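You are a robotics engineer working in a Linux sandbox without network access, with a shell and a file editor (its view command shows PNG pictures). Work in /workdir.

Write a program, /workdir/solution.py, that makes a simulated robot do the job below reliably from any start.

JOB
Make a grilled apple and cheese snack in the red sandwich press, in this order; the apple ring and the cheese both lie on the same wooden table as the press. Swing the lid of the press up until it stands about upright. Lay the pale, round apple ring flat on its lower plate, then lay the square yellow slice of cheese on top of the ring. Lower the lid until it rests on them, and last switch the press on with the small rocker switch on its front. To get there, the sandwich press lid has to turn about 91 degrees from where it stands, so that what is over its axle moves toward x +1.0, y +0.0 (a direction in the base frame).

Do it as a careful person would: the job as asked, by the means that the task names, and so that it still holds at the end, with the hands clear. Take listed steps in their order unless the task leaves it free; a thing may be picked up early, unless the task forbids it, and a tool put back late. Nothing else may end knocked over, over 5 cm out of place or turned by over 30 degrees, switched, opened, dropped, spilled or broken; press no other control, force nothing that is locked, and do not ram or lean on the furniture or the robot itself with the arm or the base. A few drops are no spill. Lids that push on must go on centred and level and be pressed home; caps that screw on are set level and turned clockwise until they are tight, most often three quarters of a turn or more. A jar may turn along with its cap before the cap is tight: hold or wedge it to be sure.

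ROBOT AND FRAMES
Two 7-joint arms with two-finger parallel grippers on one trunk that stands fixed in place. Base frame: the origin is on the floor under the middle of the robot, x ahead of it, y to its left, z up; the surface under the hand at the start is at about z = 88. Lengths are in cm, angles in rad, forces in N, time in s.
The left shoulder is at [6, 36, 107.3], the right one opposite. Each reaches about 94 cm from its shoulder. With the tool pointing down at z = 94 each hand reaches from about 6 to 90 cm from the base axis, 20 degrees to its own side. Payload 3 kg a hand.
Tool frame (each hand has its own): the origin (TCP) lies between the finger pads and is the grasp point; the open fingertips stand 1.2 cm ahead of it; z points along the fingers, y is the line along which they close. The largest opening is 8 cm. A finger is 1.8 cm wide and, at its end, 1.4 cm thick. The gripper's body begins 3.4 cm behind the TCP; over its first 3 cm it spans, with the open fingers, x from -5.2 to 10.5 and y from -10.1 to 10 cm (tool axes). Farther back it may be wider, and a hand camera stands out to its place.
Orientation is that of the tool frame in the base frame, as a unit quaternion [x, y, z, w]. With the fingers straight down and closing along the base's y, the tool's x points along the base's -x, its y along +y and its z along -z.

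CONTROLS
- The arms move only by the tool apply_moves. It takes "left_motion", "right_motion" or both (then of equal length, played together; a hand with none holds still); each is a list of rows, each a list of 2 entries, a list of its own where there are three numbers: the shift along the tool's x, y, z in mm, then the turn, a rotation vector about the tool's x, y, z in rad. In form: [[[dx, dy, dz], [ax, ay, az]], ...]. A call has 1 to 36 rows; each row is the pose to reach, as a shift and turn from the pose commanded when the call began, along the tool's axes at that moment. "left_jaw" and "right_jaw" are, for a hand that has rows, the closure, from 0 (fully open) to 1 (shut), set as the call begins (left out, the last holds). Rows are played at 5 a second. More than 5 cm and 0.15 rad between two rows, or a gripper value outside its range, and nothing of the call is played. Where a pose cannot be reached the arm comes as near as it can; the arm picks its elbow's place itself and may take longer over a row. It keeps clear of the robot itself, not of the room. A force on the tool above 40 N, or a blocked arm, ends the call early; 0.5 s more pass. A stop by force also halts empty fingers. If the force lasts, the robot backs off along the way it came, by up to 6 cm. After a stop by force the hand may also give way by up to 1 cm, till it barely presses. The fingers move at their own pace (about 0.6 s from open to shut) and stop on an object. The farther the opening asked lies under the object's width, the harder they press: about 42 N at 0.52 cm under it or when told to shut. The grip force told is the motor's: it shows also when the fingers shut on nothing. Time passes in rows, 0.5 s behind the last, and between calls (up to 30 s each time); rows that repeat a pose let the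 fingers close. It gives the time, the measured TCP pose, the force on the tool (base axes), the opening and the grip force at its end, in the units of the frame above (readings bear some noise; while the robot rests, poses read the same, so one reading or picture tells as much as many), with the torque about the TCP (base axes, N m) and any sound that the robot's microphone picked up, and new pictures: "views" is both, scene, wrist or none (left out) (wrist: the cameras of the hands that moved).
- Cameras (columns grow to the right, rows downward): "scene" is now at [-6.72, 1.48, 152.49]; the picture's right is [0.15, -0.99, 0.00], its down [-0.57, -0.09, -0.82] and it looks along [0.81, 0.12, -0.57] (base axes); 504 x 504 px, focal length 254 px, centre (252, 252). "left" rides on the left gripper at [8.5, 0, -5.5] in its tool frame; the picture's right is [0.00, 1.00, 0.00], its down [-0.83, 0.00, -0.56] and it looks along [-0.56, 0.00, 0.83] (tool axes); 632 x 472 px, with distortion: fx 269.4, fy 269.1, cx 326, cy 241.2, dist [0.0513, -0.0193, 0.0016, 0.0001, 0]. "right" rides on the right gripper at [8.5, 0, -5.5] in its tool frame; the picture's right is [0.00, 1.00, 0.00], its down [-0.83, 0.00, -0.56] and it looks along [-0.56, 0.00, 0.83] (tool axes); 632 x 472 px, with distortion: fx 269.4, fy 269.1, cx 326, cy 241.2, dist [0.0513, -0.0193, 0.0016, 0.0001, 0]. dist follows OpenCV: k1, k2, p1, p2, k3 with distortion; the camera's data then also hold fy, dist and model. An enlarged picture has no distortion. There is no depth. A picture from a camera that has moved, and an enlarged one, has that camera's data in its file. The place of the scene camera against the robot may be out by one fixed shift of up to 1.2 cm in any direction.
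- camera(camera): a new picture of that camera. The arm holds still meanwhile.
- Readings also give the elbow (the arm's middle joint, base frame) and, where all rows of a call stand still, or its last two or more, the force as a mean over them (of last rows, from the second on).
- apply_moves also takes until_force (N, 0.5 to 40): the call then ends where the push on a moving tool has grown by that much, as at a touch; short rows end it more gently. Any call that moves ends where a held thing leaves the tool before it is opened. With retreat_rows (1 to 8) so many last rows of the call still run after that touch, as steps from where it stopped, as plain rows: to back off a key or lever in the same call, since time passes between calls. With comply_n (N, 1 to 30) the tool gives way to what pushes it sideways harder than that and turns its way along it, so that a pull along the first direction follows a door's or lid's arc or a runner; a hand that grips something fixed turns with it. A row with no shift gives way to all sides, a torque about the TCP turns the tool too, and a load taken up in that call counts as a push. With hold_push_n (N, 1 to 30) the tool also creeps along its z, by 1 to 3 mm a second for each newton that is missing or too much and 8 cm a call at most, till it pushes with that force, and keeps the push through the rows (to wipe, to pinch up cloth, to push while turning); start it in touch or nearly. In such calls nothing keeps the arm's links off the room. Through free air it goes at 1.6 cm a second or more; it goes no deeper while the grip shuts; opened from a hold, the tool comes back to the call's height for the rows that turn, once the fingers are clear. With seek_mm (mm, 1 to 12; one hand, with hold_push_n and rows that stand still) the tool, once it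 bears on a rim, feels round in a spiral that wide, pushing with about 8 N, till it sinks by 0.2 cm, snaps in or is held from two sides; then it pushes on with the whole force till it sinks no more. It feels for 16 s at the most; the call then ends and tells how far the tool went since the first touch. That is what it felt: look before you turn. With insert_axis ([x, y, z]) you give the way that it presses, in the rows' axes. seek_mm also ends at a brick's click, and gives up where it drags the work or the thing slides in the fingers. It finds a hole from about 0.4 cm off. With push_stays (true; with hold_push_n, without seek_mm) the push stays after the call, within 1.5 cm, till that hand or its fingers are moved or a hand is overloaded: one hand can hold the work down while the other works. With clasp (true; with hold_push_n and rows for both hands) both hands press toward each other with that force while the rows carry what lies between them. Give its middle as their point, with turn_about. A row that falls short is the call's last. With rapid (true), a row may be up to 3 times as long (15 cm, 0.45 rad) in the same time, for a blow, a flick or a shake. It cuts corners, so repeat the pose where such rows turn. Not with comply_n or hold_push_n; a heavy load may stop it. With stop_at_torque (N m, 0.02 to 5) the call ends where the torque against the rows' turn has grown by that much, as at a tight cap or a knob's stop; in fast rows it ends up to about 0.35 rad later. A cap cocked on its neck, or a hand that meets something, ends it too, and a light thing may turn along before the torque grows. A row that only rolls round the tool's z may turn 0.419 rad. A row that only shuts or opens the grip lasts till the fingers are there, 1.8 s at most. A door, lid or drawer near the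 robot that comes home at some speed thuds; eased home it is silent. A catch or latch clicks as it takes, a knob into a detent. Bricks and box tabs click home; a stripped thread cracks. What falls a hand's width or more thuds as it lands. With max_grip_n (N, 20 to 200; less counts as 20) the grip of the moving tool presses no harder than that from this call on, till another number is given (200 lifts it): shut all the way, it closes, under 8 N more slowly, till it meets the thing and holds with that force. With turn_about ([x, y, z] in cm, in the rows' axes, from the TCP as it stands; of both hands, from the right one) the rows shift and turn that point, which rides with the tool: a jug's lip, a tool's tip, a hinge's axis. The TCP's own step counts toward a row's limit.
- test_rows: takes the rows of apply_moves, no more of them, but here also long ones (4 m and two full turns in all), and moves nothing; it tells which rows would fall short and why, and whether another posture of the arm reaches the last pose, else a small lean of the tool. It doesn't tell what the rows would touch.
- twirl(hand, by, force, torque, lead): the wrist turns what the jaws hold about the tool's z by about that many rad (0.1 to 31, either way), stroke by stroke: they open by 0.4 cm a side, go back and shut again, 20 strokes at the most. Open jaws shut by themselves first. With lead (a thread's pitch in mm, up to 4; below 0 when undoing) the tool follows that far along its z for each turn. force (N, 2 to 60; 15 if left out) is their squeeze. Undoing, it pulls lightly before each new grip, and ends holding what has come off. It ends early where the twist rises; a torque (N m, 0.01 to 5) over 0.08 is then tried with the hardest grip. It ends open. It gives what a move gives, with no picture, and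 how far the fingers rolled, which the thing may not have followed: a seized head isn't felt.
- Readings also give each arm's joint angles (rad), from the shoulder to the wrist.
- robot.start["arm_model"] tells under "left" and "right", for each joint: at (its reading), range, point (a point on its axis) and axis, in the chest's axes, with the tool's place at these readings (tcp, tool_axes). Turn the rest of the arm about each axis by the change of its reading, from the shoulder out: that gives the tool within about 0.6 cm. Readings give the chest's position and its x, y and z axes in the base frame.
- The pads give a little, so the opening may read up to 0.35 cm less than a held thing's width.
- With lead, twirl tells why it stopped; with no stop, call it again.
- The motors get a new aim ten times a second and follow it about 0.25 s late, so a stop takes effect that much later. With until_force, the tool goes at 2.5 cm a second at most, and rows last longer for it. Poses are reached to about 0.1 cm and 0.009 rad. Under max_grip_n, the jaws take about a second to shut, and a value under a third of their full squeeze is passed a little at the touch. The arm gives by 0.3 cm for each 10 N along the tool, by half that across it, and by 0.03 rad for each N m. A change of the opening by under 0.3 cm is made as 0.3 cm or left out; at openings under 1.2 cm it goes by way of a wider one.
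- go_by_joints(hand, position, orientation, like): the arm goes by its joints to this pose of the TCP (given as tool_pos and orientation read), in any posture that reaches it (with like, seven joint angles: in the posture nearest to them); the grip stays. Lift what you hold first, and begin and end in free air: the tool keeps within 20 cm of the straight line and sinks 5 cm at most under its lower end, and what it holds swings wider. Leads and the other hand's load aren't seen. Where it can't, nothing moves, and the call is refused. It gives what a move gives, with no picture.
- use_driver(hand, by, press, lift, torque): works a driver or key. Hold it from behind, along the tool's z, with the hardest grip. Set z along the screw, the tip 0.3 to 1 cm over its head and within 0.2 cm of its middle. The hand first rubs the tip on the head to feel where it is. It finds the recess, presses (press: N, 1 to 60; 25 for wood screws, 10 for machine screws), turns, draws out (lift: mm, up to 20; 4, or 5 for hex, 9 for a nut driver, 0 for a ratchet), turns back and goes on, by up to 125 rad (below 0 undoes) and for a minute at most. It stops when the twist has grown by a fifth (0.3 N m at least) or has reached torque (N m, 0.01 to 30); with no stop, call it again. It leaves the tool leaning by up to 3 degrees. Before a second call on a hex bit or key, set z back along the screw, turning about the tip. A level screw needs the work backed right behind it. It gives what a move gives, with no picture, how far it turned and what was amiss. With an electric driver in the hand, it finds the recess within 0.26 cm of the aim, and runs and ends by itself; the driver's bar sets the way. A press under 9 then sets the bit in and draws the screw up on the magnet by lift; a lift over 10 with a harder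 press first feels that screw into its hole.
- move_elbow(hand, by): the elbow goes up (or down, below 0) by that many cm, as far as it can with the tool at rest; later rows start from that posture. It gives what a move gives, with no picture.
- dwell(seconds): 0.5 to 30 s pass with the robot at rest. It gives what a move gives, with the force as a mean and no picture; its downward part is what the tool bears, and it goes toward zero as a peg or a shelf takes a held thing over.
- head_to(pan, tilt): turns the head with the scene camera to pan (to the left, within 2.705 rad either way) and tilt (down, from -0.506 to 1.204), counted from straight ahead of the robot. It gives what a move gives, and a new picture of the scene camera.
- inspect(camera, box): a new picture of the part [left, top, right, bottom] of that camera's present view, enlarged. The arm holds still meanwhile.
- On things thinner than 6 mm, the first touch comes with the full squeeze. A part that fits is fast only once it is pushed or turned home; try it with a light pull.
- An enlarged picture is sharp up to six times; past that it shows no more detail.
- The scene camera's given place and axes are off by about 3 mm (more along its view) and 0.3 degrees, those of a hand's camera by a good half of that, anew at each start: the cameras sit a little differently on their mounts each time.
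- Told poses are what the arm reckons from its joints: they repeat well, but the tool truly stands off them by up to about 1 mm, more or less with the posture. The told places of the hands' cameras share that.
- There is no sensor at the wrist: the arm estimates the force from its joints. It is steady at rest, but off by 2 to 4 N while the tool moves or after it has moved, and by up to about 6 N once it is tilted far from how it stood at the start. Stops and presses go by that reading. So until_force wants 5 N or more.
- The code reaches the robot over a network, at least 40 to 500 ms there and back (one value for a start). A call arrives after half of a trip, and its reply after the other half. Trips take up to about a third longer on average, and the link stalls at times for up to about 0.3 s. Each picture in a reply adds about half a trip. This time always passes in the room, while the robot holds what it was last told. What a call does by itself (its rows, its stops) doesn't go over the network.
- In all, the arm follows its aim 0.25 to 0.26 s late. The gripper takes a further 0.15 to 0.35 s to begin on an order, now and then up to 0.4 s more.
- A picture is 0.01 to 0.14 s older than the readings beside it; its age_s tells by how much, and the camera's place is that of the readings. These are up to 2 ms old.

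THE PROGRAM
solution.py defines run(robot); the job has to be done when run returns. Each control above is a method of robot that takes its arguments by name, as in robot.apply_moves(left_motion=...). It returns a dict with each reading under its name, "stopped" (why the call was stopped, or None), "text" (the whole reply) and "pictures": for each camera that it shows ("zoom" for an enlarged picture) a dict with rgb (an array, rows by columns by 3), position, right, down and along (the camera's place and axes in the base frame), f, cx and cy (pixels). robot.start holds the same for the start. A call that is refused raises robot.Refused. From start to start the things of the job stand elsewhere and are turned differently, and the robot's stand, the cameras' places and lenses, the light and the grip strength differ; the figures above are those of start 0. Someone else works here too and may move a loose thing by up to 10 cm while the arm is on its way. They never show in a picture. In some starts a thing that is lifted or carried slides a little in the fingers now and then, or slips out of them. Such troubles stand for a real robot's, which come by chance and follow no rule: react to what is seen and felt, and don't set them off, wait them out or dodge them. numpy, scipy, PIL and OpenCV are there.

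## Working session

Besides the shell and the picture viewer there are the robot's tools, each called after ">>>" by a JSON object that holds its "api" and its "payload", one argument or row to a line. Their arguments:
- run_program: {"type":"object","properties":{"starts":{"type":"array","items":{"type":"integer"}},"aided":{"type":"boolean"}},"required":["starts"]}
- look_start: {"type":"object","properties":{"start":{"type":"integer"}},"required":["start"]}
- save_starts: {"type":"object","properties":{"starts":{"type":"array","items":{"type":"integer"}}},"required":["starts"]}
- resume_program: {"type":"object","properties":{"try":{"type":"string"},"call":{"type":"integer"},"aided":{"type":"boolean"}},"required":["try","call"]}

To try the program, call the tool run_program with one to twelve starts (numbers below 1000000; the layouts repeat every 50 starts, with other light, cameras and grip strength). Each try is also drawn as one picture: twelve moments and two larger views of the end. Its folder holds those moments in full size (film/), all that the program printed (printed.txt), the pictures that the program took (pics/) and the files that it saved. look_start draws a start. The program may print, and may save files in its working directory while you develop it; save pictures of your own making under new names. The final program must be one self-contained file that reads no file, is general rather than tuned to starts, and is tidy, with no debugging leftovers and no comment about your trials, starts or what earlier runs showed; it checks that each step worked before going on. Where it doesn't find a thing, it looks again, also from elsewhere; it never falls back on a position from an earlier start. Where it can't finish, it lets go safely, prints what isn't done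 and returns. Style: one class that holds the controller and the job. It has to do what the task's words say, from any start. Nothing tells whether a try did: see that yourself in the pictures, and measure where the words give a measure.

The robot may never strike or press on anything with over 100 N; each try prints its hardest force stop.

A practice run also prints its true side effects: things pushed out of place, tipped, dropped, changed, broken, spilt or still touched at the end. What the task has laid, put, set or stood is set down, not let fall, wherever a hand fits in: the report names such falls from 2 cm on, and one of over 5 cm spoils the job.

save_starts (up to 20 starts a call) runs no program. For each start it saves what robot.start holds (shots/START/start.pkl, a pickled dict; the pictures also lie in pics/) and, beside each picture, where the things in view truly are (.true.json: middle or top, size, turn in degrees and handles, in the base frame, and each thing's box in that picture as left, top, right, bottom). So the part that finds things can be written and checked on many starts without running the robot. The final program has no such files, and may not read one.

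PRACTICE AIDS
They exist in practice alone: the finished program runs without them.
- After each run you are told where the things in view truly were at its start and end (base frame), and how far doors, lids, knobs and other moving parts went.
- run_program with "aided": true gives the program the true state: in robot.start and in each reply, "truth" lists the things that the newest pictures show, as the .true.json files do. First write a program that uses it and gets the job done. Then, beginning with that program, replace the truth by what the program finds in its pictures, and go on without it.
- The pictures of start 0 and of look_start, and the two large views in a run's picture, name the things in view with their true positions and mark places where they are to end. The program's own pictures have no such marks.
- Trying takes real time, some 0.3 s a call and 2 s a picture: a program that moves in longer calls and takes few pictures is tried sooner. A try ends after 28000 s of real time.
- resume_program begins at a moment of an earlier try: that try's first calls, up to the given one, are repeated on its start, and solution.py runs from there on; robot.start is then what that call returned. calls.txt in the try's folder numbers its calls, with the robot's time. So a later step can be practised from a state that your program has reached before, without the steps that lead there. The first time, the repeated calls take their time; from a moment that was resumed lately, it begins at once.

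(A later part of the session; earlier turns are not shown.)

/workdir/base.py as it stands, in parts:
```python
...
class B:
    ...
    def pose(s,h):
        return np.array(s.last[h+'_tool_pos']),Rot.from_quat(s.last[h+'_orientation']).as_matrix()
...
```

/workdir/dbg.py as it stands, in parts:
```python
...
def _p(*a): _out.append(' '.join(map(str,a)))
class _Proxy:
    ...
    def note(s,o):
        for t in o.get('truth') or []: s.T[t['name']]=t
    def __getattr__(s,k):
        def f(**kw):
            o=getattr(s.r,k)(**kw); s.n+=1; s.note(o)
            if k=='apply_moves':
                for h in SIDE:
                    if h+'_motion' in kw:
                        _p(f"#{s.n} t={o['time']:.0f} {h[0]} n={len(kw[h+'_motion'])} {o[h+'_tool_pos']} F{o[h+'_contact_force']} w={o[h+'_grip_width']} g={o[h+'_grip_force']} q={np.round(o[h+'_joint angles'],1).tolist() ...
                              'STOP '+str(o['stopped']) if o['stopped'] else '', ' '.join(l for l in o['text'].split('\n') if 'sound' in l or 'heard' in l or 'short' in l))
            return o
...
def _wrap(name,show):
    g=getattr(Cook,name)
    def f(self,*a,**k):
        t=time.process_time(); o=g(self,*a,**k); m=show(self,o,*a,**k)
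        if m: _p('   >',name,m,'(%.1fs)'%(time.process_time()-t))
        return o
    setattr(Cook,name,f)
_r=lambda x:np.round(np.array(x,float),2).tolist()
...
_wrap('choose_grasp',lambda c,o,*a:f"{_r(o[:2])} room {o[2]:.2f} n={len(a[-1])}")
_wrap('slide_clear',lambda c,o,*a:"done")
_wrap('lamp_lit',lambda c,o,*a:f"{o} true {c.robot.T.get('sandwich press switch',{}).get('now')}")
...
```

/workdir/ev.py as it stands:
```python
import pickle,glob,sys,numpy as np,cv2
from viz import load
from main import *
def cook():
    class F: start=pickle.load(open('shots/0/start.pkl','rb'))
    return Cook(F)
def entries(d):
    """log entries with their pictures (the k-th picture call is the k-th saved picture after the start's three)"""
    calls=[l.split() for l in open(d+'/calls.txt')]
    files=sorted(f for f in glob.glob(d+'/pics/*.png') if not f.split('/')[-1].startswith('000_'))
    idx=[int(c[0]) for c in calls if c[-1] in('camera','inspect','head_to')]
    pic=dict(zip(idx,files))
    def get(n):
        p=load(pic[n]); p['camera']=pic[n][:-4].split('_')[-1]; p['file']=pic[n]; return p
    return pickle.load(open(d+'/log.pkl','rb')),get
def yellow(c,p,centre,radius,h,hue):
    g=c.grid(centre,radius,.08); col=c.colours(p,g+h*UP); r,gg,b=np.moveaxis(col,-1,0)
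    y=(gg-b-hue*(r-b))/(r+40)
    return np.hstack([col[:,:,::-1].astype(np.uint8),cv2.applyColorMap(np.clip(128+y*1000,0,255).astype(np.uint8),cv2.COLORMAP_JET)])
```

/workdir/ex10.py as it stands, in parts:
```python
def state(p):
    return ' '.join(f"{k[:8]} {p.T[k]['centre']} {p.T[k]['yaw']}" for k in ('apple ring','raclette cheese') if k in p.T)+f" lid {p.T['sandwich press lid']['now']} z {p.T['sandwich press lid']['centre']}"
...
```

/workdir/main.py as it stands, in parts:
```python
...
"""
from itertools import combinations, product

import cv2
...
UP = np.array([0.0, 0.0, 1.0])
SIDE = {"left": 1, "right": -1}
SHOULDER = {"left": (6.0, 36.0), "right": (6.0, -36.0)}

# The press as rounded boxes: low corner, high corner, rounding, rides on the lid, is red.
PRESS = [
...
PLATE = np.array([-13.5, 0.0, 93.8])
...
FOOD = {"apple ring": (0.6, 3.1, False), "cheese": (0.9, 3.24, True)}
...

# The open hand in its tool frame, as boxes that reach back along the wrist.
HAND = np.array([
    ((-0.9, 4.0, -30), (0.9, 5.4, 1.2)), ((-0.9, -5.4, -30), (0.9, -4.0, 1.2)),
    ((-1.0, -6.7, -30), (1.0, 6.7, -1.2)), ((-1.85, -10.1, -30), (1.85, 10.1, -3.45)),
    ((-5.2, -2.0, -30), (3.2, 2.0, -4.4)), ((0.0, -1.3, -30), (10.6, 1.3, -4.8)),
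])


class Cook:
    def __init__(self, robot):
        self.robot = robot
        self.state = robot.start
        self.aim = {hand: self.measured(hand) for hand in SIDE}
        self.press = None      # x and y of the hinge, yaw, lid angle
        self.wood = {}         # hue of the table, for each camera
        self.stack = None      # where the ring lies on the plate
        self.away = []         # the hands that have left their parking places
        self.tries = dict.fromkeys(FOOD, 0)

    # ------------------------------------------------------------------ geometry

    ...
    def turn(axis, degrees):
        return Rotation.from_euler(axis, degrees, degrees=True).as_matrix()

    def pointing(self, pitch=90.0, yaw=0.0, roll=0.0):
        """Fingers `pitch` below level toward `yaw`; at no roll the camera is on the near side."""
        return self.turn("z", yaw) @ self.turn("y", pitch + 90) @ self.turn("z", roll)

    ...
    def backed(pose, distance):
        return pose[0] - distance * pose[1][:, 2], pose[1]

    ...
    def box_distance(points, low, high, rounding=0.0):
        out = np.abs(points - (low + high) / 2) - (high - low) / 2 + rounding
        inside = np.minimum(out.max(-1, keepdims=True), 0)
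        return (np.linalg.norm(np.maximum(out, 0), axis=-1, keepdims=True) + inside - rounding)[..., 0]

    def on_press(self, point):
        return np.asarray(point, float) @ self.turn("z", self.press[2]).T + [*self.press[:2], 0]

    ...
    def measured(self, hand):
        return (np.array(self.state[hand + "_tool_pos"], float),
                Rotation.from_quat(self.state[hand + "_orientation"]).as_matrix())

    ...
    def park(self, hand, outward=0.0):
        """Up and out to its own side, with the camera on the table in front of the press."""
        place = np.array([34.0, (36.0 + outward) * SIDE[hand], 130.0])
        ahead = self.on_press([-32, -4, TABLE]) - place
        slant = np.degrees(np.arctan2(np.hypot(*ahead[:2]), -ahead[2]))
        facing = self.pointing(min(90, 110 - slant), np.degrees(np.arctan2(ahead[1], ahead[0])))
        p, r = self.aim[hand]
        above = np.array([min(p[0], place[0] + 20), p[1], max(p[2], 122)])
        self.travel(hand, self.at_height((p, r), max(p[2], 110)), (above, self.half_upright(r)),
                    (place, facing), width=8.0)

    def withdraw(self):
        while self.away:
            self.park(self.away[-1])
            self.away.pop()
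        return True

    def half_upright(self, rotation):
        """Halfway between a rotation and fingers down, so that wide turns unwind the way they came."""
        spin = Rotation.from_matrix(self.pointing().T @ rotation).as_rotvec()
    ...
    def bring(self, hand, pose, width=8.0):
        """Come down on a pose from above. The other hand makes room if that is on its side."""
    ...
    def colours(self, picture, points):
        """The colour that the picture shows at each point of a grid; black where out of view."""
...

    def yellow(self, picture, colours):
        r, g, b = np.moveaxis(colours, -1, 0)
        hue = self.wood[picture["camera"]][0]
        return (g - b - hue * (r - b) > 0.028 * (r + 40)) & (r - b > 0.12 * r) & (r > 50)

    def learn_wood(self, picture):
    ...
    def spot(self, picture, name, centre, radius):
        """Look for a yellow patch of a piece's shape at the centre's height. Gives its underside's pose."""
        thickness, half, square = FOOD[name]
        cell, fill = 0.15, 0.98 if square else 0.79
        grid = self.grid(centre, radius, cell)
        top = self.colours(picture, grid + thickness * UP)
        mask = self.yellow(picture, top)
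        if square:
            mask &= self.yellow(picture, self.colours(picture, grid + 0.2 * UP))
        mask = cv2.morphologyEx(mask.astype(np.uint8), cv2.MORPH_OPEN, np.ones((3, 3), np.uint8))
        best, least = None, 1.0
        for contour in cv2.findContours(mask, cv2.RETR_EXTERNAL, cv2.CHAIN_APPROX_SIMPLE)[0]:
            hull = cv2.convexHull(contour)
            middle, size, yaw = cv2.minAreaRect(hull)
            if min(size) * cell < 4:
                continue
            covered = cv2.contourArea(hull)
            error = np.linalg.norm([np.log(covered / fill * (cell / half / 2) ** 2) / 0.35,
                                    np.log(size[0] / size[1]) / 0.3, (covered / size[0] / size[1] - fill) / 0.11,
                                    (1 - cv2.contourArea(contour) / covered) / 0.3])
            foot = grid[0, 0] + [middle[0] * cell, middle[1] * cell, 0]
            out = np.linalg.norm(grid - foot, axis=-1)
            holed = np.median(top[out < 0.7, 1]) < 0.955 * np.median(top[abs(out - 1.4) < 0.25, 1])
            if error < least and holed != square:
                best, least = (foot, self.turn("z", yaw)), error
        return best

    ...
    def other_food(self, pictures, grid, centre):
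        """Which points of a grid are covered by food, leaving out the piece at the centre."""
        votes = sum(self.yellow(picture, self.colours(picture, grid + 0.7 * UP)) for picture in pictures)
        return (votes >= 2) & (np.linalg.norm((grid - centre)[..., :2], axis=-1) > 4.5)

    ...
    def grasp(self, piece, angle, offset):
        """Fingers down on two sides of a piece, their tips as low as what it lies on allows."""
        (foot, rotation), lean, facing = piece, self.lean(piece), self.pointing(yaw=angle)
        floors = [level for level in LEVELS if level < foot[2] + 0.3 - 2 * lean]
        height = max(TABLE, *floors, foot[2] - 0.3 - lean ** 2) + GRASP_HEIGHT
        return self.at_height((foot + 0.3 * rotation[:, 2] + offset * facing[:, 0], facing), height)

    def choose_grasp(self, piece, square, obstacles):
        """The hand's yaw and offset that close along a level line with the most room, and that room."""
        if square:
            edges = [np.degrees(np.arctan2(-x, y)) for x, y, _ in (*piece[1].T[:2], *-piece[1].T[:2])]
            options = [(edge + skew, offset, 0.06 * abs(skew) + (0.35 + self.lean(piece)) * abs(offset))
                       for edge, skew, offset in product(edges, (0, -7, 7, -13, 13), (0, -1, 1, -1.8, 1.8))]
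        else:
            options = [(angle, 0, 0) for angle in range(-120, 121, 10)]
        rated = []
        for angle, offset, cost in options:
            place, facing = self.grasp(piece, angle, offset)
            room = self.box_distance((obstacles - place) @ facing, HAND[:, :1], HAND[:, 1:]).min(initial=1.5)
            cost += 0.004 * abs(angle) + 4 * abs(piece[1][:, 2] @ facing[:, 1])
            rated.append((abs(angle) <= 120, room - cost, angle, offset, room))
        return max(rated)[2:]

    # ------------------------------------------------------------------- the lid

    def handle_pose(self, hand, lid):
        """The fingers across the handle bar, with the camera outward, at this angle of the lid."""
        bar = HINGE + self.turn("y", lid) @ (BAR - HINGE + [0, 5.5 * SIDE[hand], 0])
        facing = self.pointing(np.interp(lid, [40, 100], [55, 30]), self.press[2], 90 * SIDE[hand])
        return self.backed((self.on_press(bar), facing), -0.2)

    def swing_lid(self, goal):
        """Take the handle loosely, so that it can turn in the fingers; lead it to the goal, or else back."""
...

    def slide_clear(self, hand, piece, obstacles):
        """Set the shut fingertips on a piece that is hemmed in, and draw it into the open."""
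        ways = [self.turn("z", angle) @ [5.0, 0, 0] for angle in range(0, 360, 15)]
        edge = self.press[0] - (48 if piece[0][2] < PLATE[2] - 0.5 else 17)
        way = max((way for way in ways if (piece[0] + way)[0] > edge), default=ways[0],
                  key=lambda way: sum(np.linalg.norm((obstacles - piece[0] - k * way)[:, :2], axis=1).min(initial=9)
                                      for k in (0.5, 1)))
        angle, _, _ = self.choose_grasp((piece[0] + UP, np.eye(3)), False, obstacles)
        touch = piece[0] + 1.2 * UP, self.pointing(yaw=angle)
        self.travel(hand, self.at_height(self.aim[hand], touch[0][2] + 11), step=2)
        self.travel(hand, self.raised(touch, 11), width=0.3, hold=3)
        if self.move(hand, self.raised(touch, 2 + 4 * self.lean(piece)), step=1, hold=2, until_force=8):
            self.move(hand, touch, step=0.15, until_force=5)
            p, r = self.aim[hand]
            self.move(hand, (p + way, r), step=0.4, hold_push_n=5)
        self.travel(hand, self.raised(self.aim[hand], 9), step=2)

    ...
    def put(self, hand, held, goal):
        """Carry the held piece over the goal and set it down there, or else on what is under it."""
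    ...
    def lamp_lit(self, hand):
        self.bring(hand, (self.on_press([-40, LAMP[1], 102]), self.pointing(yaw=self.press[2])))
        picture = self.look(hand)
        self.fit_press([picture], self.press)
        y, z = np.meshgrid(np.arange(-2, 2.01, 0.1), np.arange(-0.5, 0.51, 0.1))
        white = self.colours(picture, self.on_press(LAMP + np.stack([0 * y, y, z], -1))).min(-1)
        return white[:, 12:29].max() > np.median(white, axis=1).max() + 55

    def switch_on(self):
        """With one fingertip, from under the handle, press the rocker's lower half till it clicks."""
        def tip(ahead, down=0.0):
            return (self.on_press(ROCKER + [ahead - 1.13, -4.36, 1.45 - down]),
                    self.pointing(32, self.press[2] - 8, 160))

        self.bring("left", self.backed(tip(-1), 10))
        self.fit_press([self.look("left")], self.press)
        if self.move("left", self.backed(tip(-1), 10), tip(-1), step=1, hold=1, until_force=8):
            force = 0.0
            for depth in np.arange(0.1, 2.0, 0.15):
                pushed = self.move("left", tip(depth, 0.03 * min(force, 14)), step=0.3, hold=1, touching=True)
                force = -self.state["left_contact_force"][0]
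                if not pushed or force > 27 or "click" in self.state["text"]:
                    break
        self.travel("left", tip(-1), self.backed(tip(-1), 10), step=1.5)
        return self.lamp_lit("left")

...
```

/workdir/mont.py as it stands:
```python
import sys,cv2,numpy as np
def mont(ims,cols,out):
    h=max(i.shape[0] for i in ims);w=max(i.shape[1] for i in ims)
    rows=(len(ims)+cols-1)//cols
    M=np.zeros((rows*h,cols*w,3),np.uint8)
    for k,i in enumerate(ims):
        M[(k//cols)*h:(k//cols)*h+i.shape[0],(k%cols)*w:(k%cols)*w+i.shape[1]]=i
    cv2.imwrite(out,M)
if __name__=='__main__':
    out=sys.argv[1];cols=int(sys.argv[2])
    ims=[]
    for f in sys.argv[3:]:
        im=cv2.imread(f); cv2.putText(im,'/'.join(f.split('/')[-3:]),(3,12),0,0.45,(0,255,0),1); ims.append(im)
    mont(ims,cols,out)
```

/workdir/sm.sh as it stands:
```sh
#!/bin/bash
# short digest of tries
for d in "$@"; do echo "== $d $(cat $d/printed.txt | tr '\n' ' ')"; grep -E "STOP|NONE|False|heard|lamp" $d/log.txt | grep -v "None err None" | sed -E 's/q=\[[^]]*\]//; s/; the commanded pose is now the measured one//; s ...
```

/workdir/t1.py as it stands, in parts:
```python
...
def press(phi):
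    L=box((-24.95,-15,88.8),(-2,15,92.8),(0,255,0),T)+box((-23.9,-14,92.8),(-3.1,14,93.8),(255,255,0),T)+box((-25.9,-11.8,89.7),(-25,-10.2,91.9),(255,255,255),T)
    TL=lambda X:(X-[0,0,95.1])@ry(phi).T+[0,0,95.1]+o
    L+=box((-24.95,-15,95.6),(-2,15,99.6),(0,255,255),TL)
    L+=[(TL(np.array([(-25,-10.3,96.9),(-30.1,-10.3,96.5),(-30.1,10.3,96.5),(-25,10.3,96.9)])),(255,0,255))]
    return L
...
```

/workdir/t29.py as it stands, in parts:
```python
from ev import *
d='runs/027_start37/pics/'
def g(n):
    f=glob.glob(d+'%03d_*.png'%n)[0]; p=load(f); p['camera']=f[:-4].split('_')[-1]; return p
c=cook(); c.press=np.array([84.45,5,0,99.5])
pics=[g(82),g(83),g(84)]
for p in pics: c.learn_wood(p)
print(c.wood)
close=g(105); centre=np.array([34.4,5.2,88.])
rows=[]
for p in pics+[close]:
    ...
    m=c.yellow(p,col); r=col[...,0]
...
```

View /workdir/v/a.png

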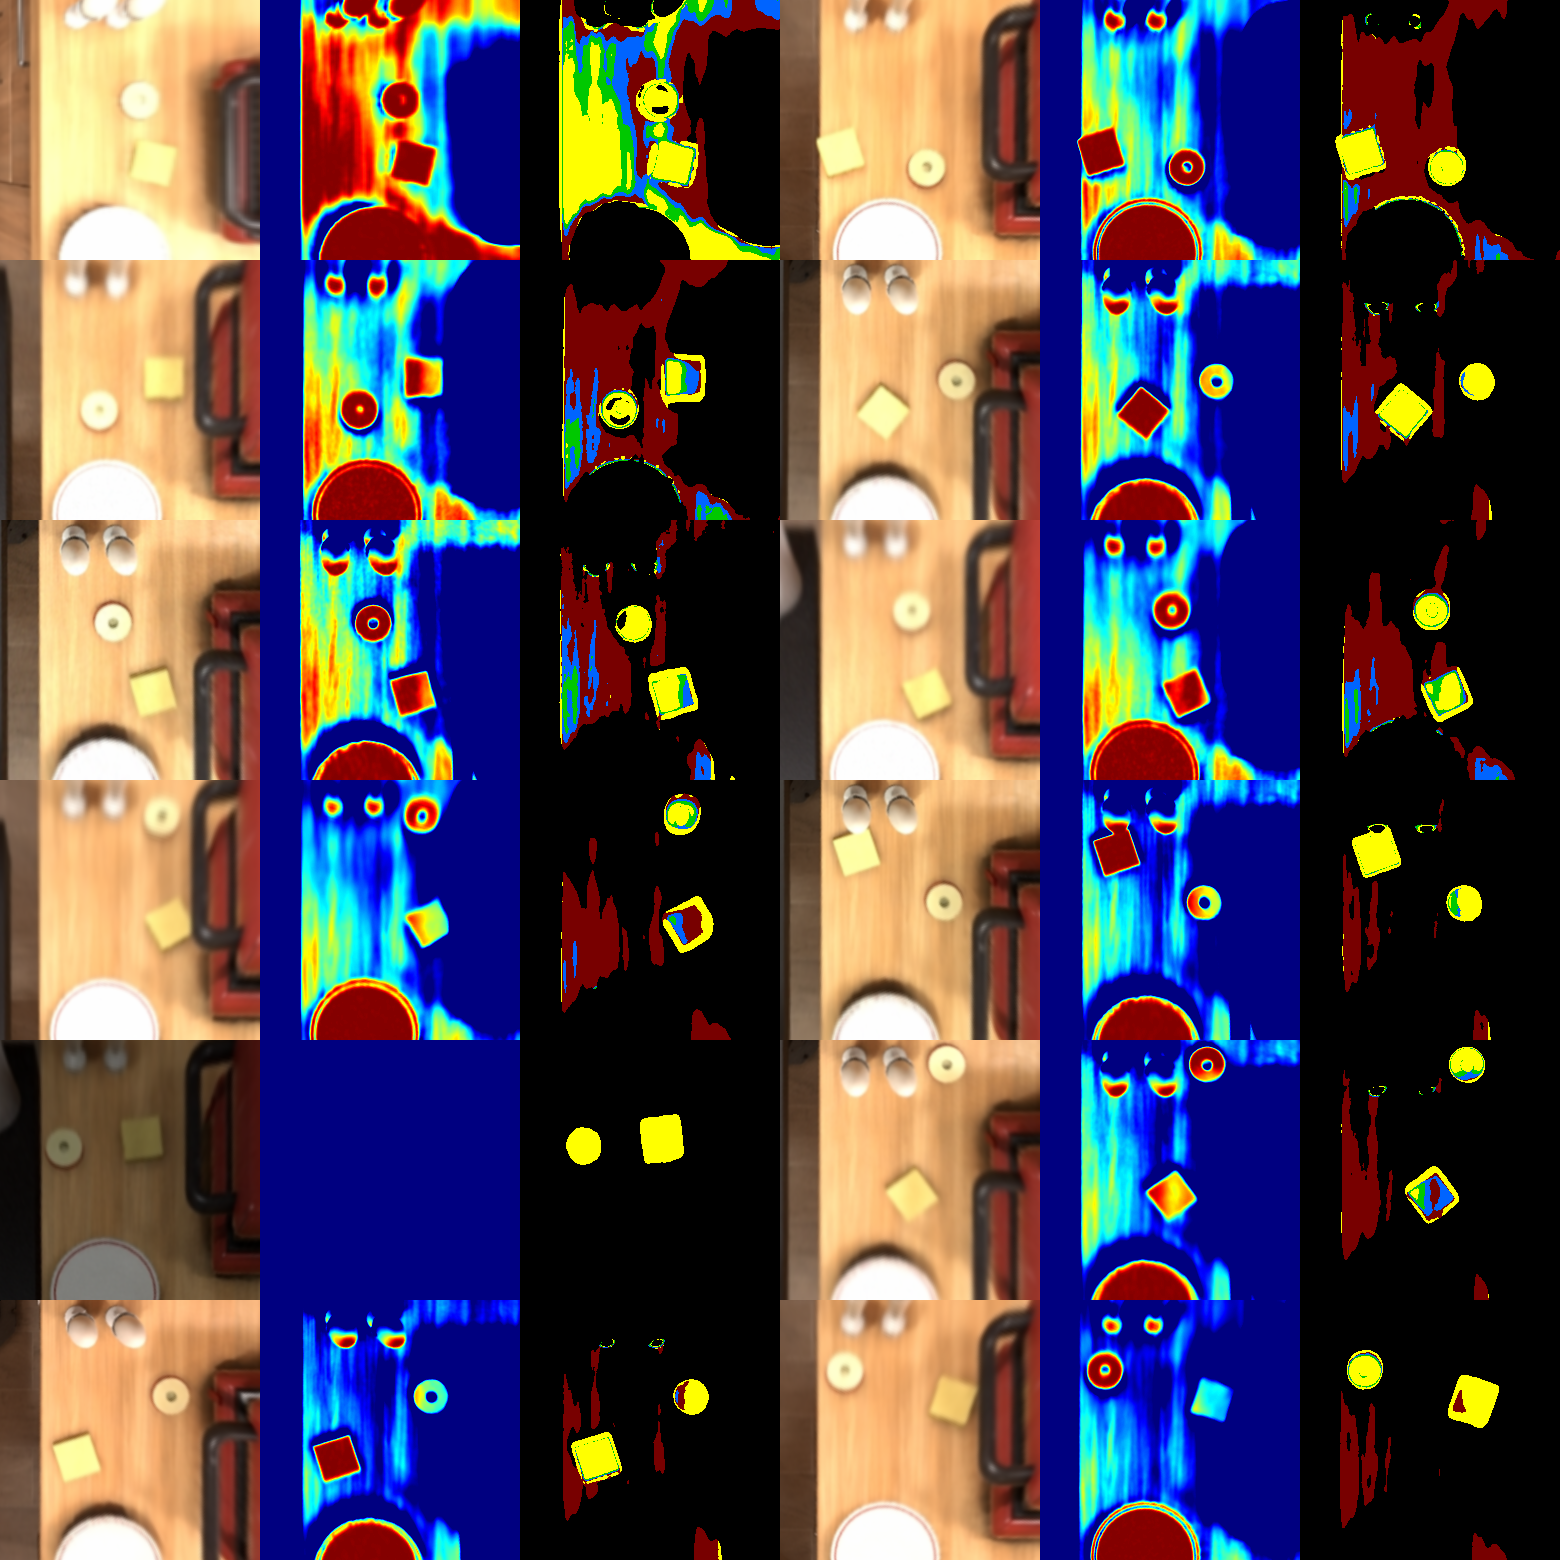

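```bash
cd /workdir; P=runs/027_start37/pics; python3 - <<'E'
import cv2,numpy as np
from mont import mont
P='runs/027_start37/pics/'
ims=[]
for n in ['138','169','201','211','231','241','254','263','283']:
    im=cv2.imread(P+n+'_left.png'); cv2.putText(im,n,(5,20),0,.7,(0,255,0),2); ims.append(im)
mont(ims,3,'v/a.png')
E
```

```text
(no output)
```

View /workdir/v/a.png

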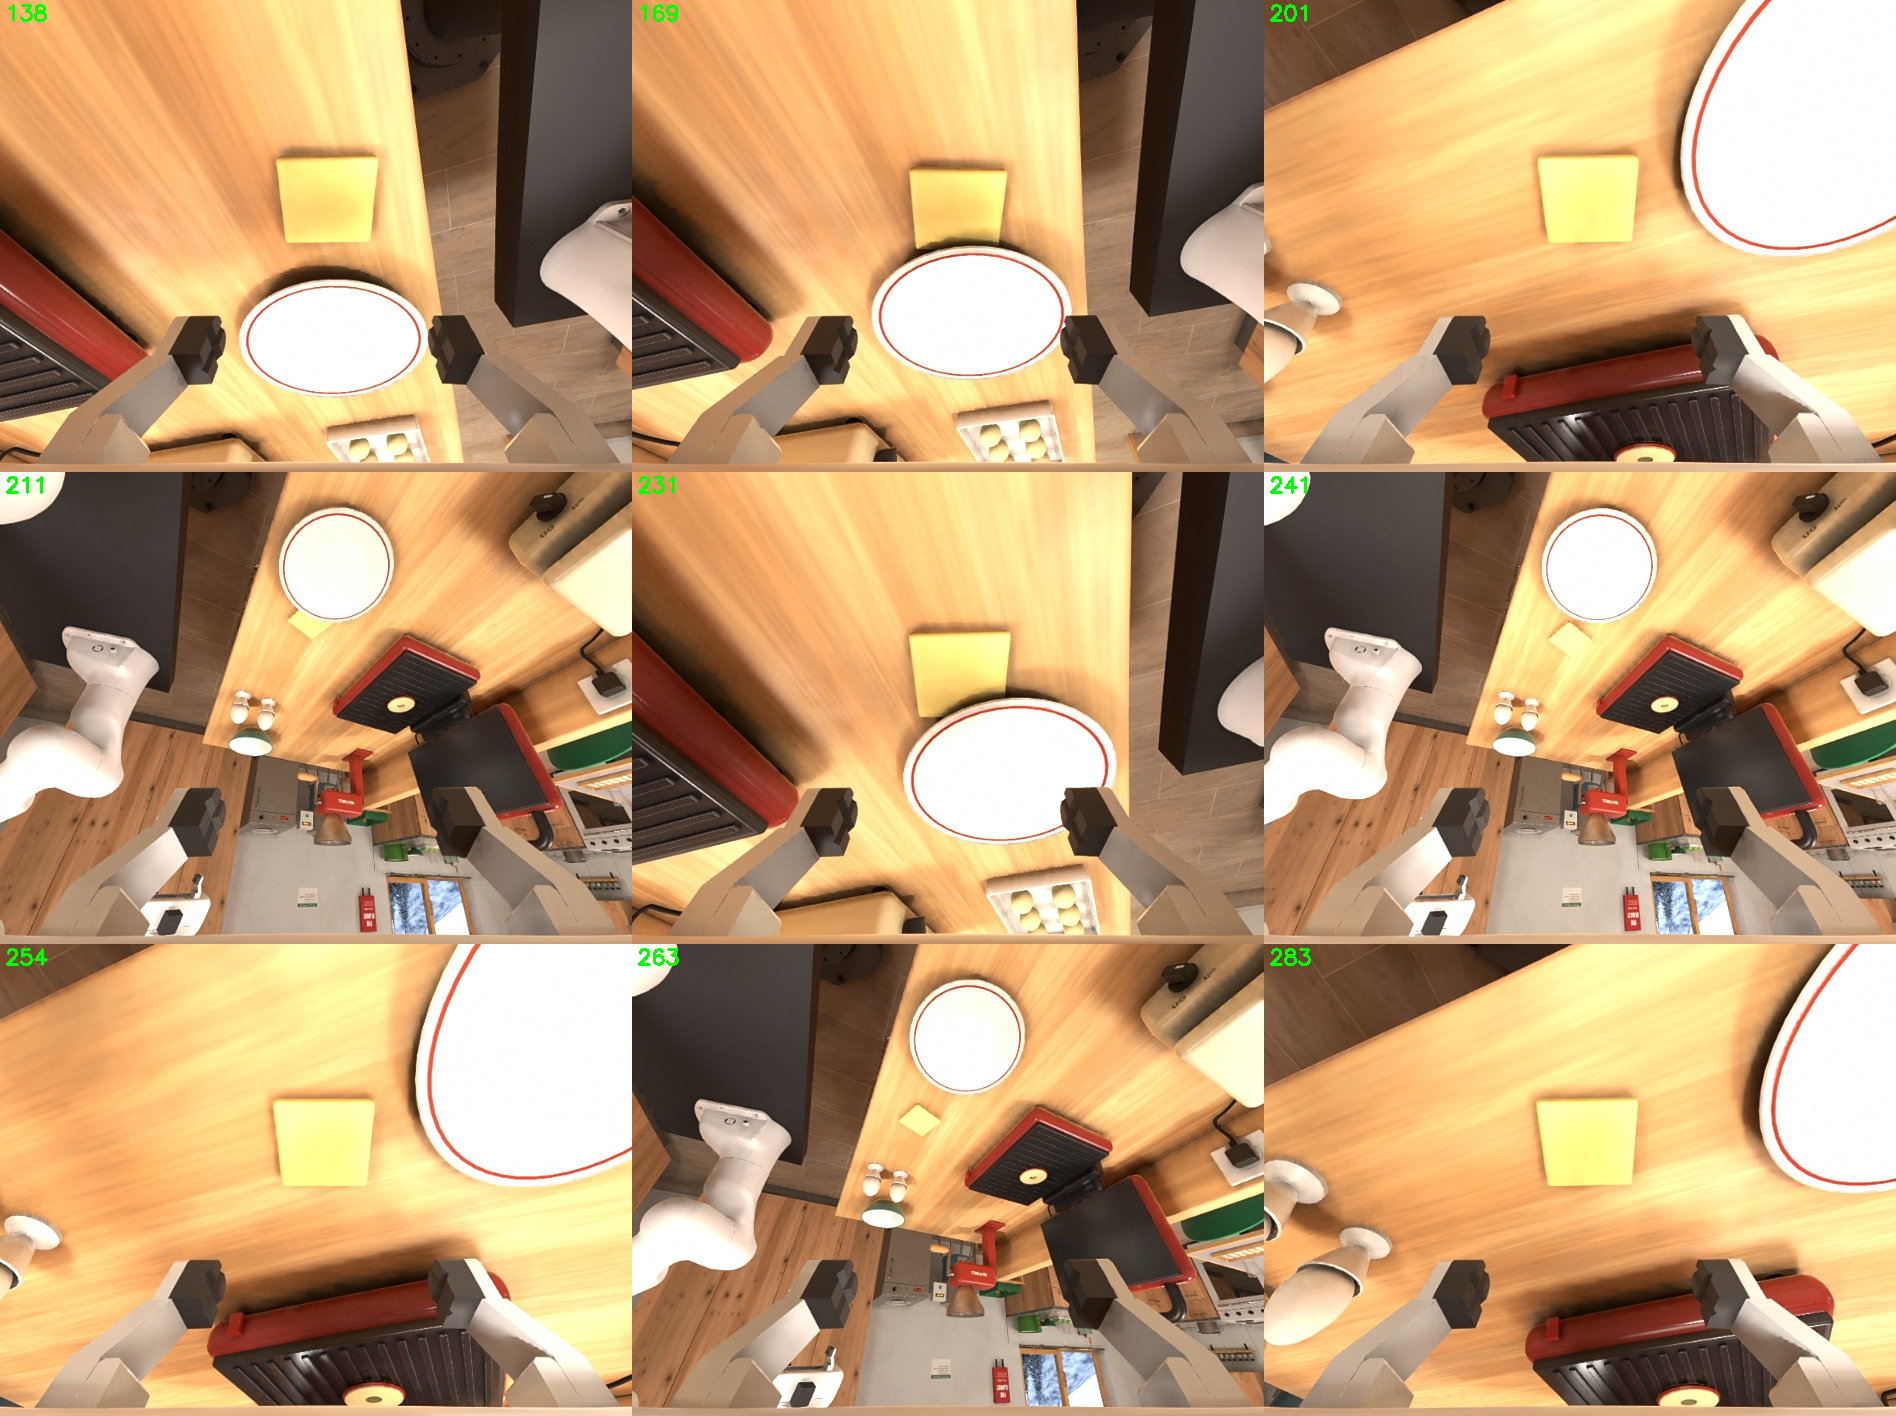

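```bash
cd /workdir; python3 - <<'E'
import cv2,numpy as np,glob
from mont import mont
P='runs/027_start37/pics/'
ims=[]
for n in ['293','313','322','342','351','357','372','387','402']:
    im=cv2.imread(P+n+'_left.png'); cv2.putText(im,n,(5,20),0,.7,(0,255,0),2); ims.append(im)
mont(ims,3,'v/a.png')
E
```

```text
(no output)
```

View /workdir/v/a.png

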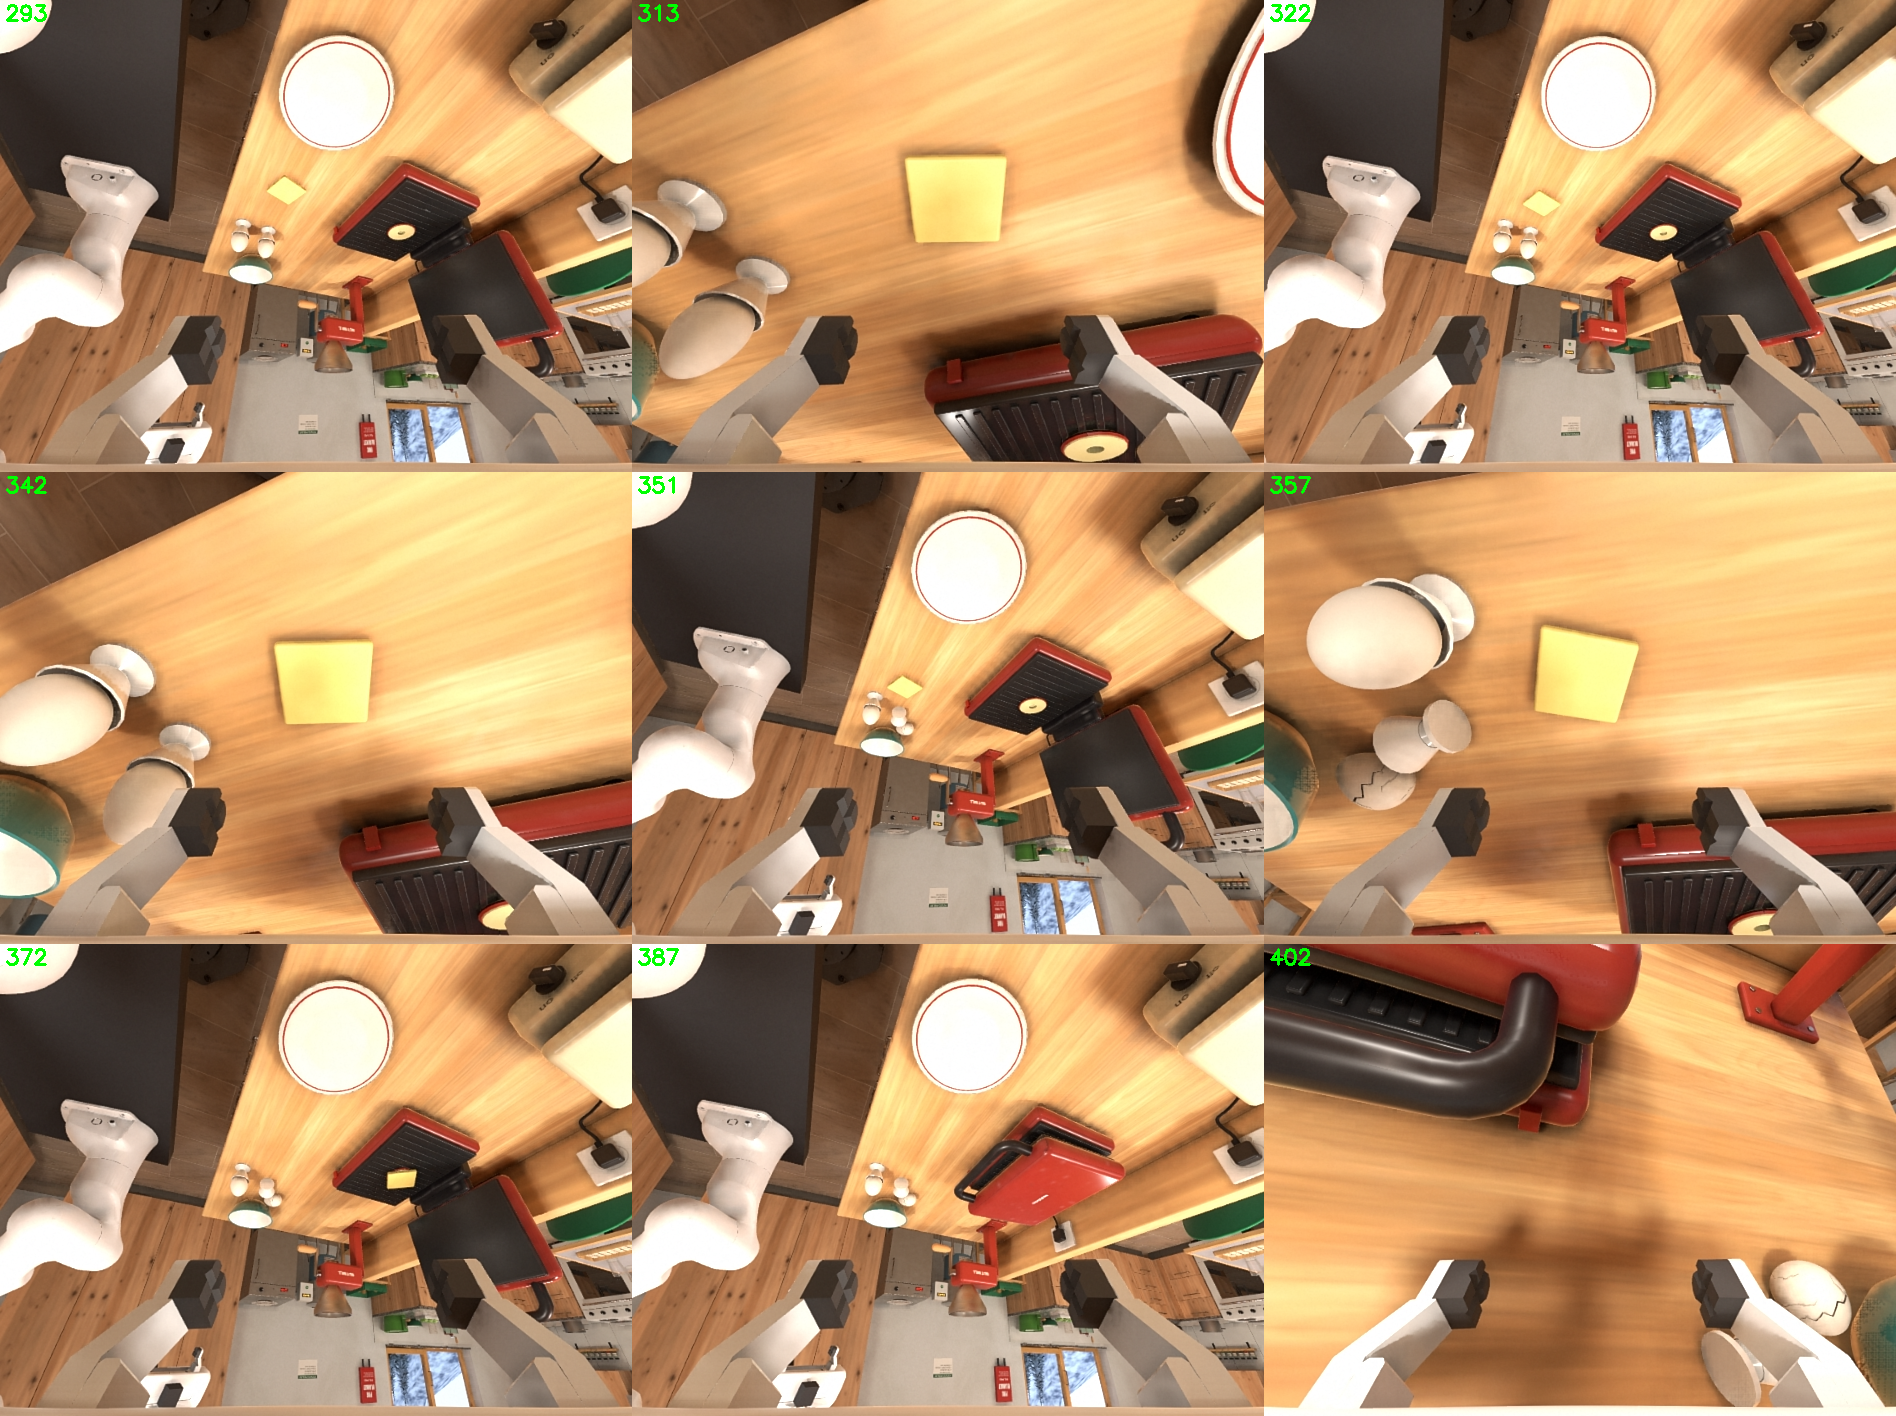

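```bash
cd /workdir; cat > patch9.py <<'E'
s=open('main_v5.py').read()
def rep(a,b):
    global s
    assert s.count(a)==1,(s.count(a),a)
    s=s.replace(a,b)
rep('''from itertools import combinations, product
''','''from contextlib import suppress
from itertools import combinations, product
''')
rep('''SHOULDER = {"left": (6.0, 36.0), "right": (6.0, -36.0)}
''','''SHOULDER = {"left": (6.0, 36.0), "right": (6.0, -36.0)}
ELBOW_OUT = [1.2, -1.25, -0.8, 2.3, -0.2, 1.7, -0.7]    # joint angles of a parked arm, in rad
''')
rep('''
# The open hand in its tool frame, as boxes that reach back along the wrist.
HAND = np.array([
    ((-0.9, 4.0, -30), (0.9, 5.4, 1.2)), ((-0.9, -5.4, -30), (0.9, -4.0, 1.2)),
    ((-1.0, -6.7, -30), (1.0, 6.7, -1.2)), ((-1.85, -10.1, -30), (1.85, 10.1, -3.45)),
    ((-5.2, -2.0, -30), (3.2, 2.0, -4.4)), ((0.0, -1.3, -30), (10.6, 1.3, -4.8)),
])
''','''GLARE = 244            # where a picture's red clips, wood turns yellow too, but food has more green than this

# The hand in its tool frame, as boxes that reach back along the wrist.
OPEN_FINGERS = [((-0.9, 4.0, -30), (0.9, 5.4, 1.2)), ((-0.9, -5.4, -30), (0.9, -4.0, 1.2)),
                ((-1.0, -6.7, -30), (1.0, 6.7, -1.2))]
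HAND_BODY = [((-1.85, -10.1, -30), (1.85, 10.1, -3.45)), ((-5.2, -2.0, -30), (3.2, 2.0, -4.4)),
             ((0.0, -1.3, -30), (10.6, 1.3, -4.8))]
''')
rep('''        self.tries = dict.fromkeys(FOOD, 0)
''','''        self.tries = dict.fromkeys(FOOD, 0)
        self.switch_pushed = False
''')
rep('''    def on_press(self, point):''','''    def room(self, pose, boxes, points):
        """How near the hand's boxes come to the points in this pose; more than 1.5 cm doesn't count."""
        boxes = np.array(boxes)
        return self.box_distance((points - pose[0]) @ pose[1], boxes[:, :1], boxes[:, 1:]).min(initial=1.5)

    def on_press(self, point):''')
rep('''                    (place, facing), width=8.0)
''','''                    (place, facing), width=8.0)
        self.reset_elbow(hand)

    def reset_elbow(self, hand):
        """Each trip moves the elbow a little toward the trunk: swing it back out, the tool staying put."""
        with suppress(self.robot.Refused):
            self.state = self.robot.go_by_joints(hand=hand, position=self.state[hand + "_tool_pos"],
                                                 orientation=self.state[hand + "_orientation"], like=ELBOW_OUT)
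            self.aim[hand] = self.measured(hand)
''')
rep('''    def yellow(self, picture, colours):
        r, g, b = np.moveaxis(colours, -1, 0)
        hue = self.wood[picture["camera"]][0]
        return (g - b - hue * (r - b) > 0.028 * (r + 40)) & (r - b > 0.12 * r) & (r > 50)
''','''    def yellow(self, picture, colours, glare=0):
        r, g, b = np.moveaxis(colours, -1, 0)
        hue, exposed = self.wood[picture["camera"]][0], (r > 50) & ((r < 250) | (g > glare))
        return (g - b - hue * (r - b) > 0.028 * (r + 40)) & (r - b > 0.12 * r) & exposed
''')
rep('''        top = self.colours(picture, grid + thickness * UP)
        mask = self.yellow(picture, top)
        if square:
            mask &= self.yellow(picture, self.colours(picture, grid + 0.2 * UP))
        mask = cv2.morphologyEx(mask.astype(np.uint8), cv2.MORPH_OPEN, np.ones((3, 3), np.uint8))
        best, least = None, 1.0
        for contour in cv2.findContours(mask, cv2.RETR_EXTERNAL, cv2.CHAIN_APPROX_SIMPLE)[0]:
''','''        top, bottom = (self.colours(picture, grid + height * UP) for height in (thickness, 0.2))
        contours, best, least = [], None, 1.0
        for glare in (0, GLARE - 16, GLARE):
            mask = self.yellow(picture, top, glare) & (self.yellow(picture, bottom, glare) | (not square))
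            mask = cv2.morphologyEx(mask.astype(np.uint8), cv2.MORPH_OPEN, np.ones((3, 3), np.uint8))
            contours += cv2.findContours(mask, cv2.RETR_EXTERNAL, cv2.CHAIN_APPROX_SIMPLE)[0]
        for contour in contours:
''')
rep('''self.colours(picture, grid + 0.7 * UP)) for picture in pictures)''','''self.colours(picture, grid + 0.7 * UP), GLARE) for picture in pictures)''')
rep('''            place, facing = self.grasp(piece, angle, offset)
            room = self.box_distance((obstacles - place) @ facing, HAND[:, :1], HAND[:, 1:]).min(initial=1.5)
            cost += 0.004 * abs(angle) + 4 * abs(piece[1][:, 2] @ facing[:, 1])
''','''            pose = self.grasp(piece, angle, offset)
            room = self.room(pose, OPEN_FINGERS + HAND_BODY, obstacles)
            cost += 0.004 * abs(angle) + 4 * abs(piece[1][:, 2] @ pose[1][:, 1])
''')
rep('''    def slide_clear(self, hand, piece, obstacles):
        """Set the shut fingertips on a piece that is hemmed in, and draw it into the open."""
        ways = [self.turn("z", angle) @ [5.0, 0, 0] for angle in range(0, 360, 15)]
        edge = self.press[0] - (48 if piece[0][2] < PLATE[2] - 0.5 else 17)
        way = max((way for way in ways if (piece[0] + way)[0] > edge), default=ways[0],
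                  key=lambda way: sum(np.linalg.norm((obstacles - piece[0] - k * way)[:, :2], axis=1).min(initial=9)
                                      for k in (0.5, 1)))
        angle, _, _ = self.choose_grasp((piece[0] + UP, np.eye(3)), False, obstacles)
        touch = piece[0] + 1.2 * UP, self.pointing(yaw=angle)
''','''    def slide_clear(self, hand, piece, obstacles):
        """Set the shut fingertips on a piece that is hemmed in, and draw it into the open."""
        way, angle = self.choose_slide(piece[0], obstacles)
        touch = piece[0] + 1.2 * UP, self.pointing(yaw=angle)
''')
rep('''    # ------------------------------------------------------------------- the lid
''','''    def choose_slide(self, foot, obstacles):
        """The shift that brings a piece farthest into the open, and a yaw with which the hand has room on it."""
        edge = self.press[0] - (48 if foot[2] < PLATE[2] - 0.5 else 17)
        rated = []
        for heading, angle in product(range(0, 360, 15), range(-120, 121, 15)):
            way, facing = self.turn("z", heading) @ [5.0, 0, 0], self.pointing(yaw=angle)
            path = [foot + 1.8 * UP + k * way for k in (0, 0.5, 1)]
            room = min(self.room((p, facing), HAND_BODY, obstacles) for p in path)
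            free = sum(np.linalg.norm((obstacles - p)[:, :2], axis=1).min(initial=9) for p in path)
            if room > 0 and path[-1][0] > min(edge, foot[0] + 4.5):
                rated.append((free + 2 * room - 0.004 * abs(angle), way, angle))
        if not rated:
            raise RuntimeError("there is no room to get at the food")
        return max(rated, key=lambda entry: entry[0])[1:]

    # ------------------------------------------------------------------- the lid
''')
rep('''        self.bring("left", self.backed(tip(-1), 10))
''','''        if self.switch_pushed and self.lamp_lit("left"):
            return True
        self.switch_pushed = True
        self.bring("left", self.backed(tip(-1), 10))
''')
open('main.py','w').write(s)
E
cmp main.py main_v5.py && python3 patch9.py && awk 'length>118' main.py; python3 -m pyflakes main.py 2>/dev/null; python3 t29.py
python3 - <<'E'
s=open('/workdir/dbg.py').read()
s=s.replace('''q={np.round(o[h+'_joint angles'],1).tolist()}",''','''q={np.round(o[h+'_joint angles'],1).tolist()} e={np.round(o[h+'_elbow']).astype(int).tolist()}",''')
s=s.replace("""if 'sound' in l or 'heard' in l or 'short' in l))""","""if 'sound' in l or 'heard' in l or 'short' in l or 'lean' in l or 'touch' in l))
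            if k=='go_by_joints': _p(f"#{s.n} t={o['time']:.0f} reset {kw['hand'][0]} {np.round(o[kw['hand']+'_joint angles'],1).tolist()}", 'STOP '+str(o['stopped']) if o['stopped'] else '',' '.join(l for l in o['text'].split('\\n') if 'lean' in l))""")
s=s.replace("""            o=getattr(s.r,k)(**kw); s.n+=1; s.note(o)""","""            try: o=getattr(s.r,k)(**kw)
            except s.Refused as e: _p('STOP refused',k,e); raise
            s.n+=1; s.note(o)""")
s=s.replace("_wrap('slide_clear'","_wrap('choose_slide',lambda c,o,*a:f\"{_r(o[0])} {o[1]}\")\n_wrap('slide_clear'")
open('/workdir/dbg.py','w').write(s)
E
sed -i 's/"STOP|NONE|False|heard|lamp"/"STOP|NONE|False|heard|lamp|lean|slide"/' sm.sh
```

```text
{'left': (np.float32(0.4811955), np.float32(0.58022404)), 'right': (np.float32(0.47680902), np.float32(0.5741829)), 'scene': (np.float32(0.52440584), np.float32(0.5309983))}
left (array([34.59000092,  4.71999817, 88.        ]), array([[ 0.31622782, -0.94868328,  0.        ],
       [ 0.94868328,  0.31622782,  0.        ],
       [ 0.        ,  0.        ,  1.        ]]))
right (array([34.28773727,  5.58207703, 88.        ]), array([[ 0.27472114, -0.96152395,  0.        ],
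       [ 0.96152395,  0.27472114,  0.        ],
       [ 0.        ,  0.        ,  1.        ]]))
scene (array([35.46000366,  5.00500183, 88.        ]), array([[ 0.31622769, -0.94868332,  0.        ],
       [ 0.94868332,  0.31622769,  0.        ],
       [ 0.        ,  0.        ,  1.        ]]))
left None
412 2 (np.float64(72.0), 0, np.float64(1.5))
407 2 (np.float64(72.0), 0, np.float64(1.5))
```

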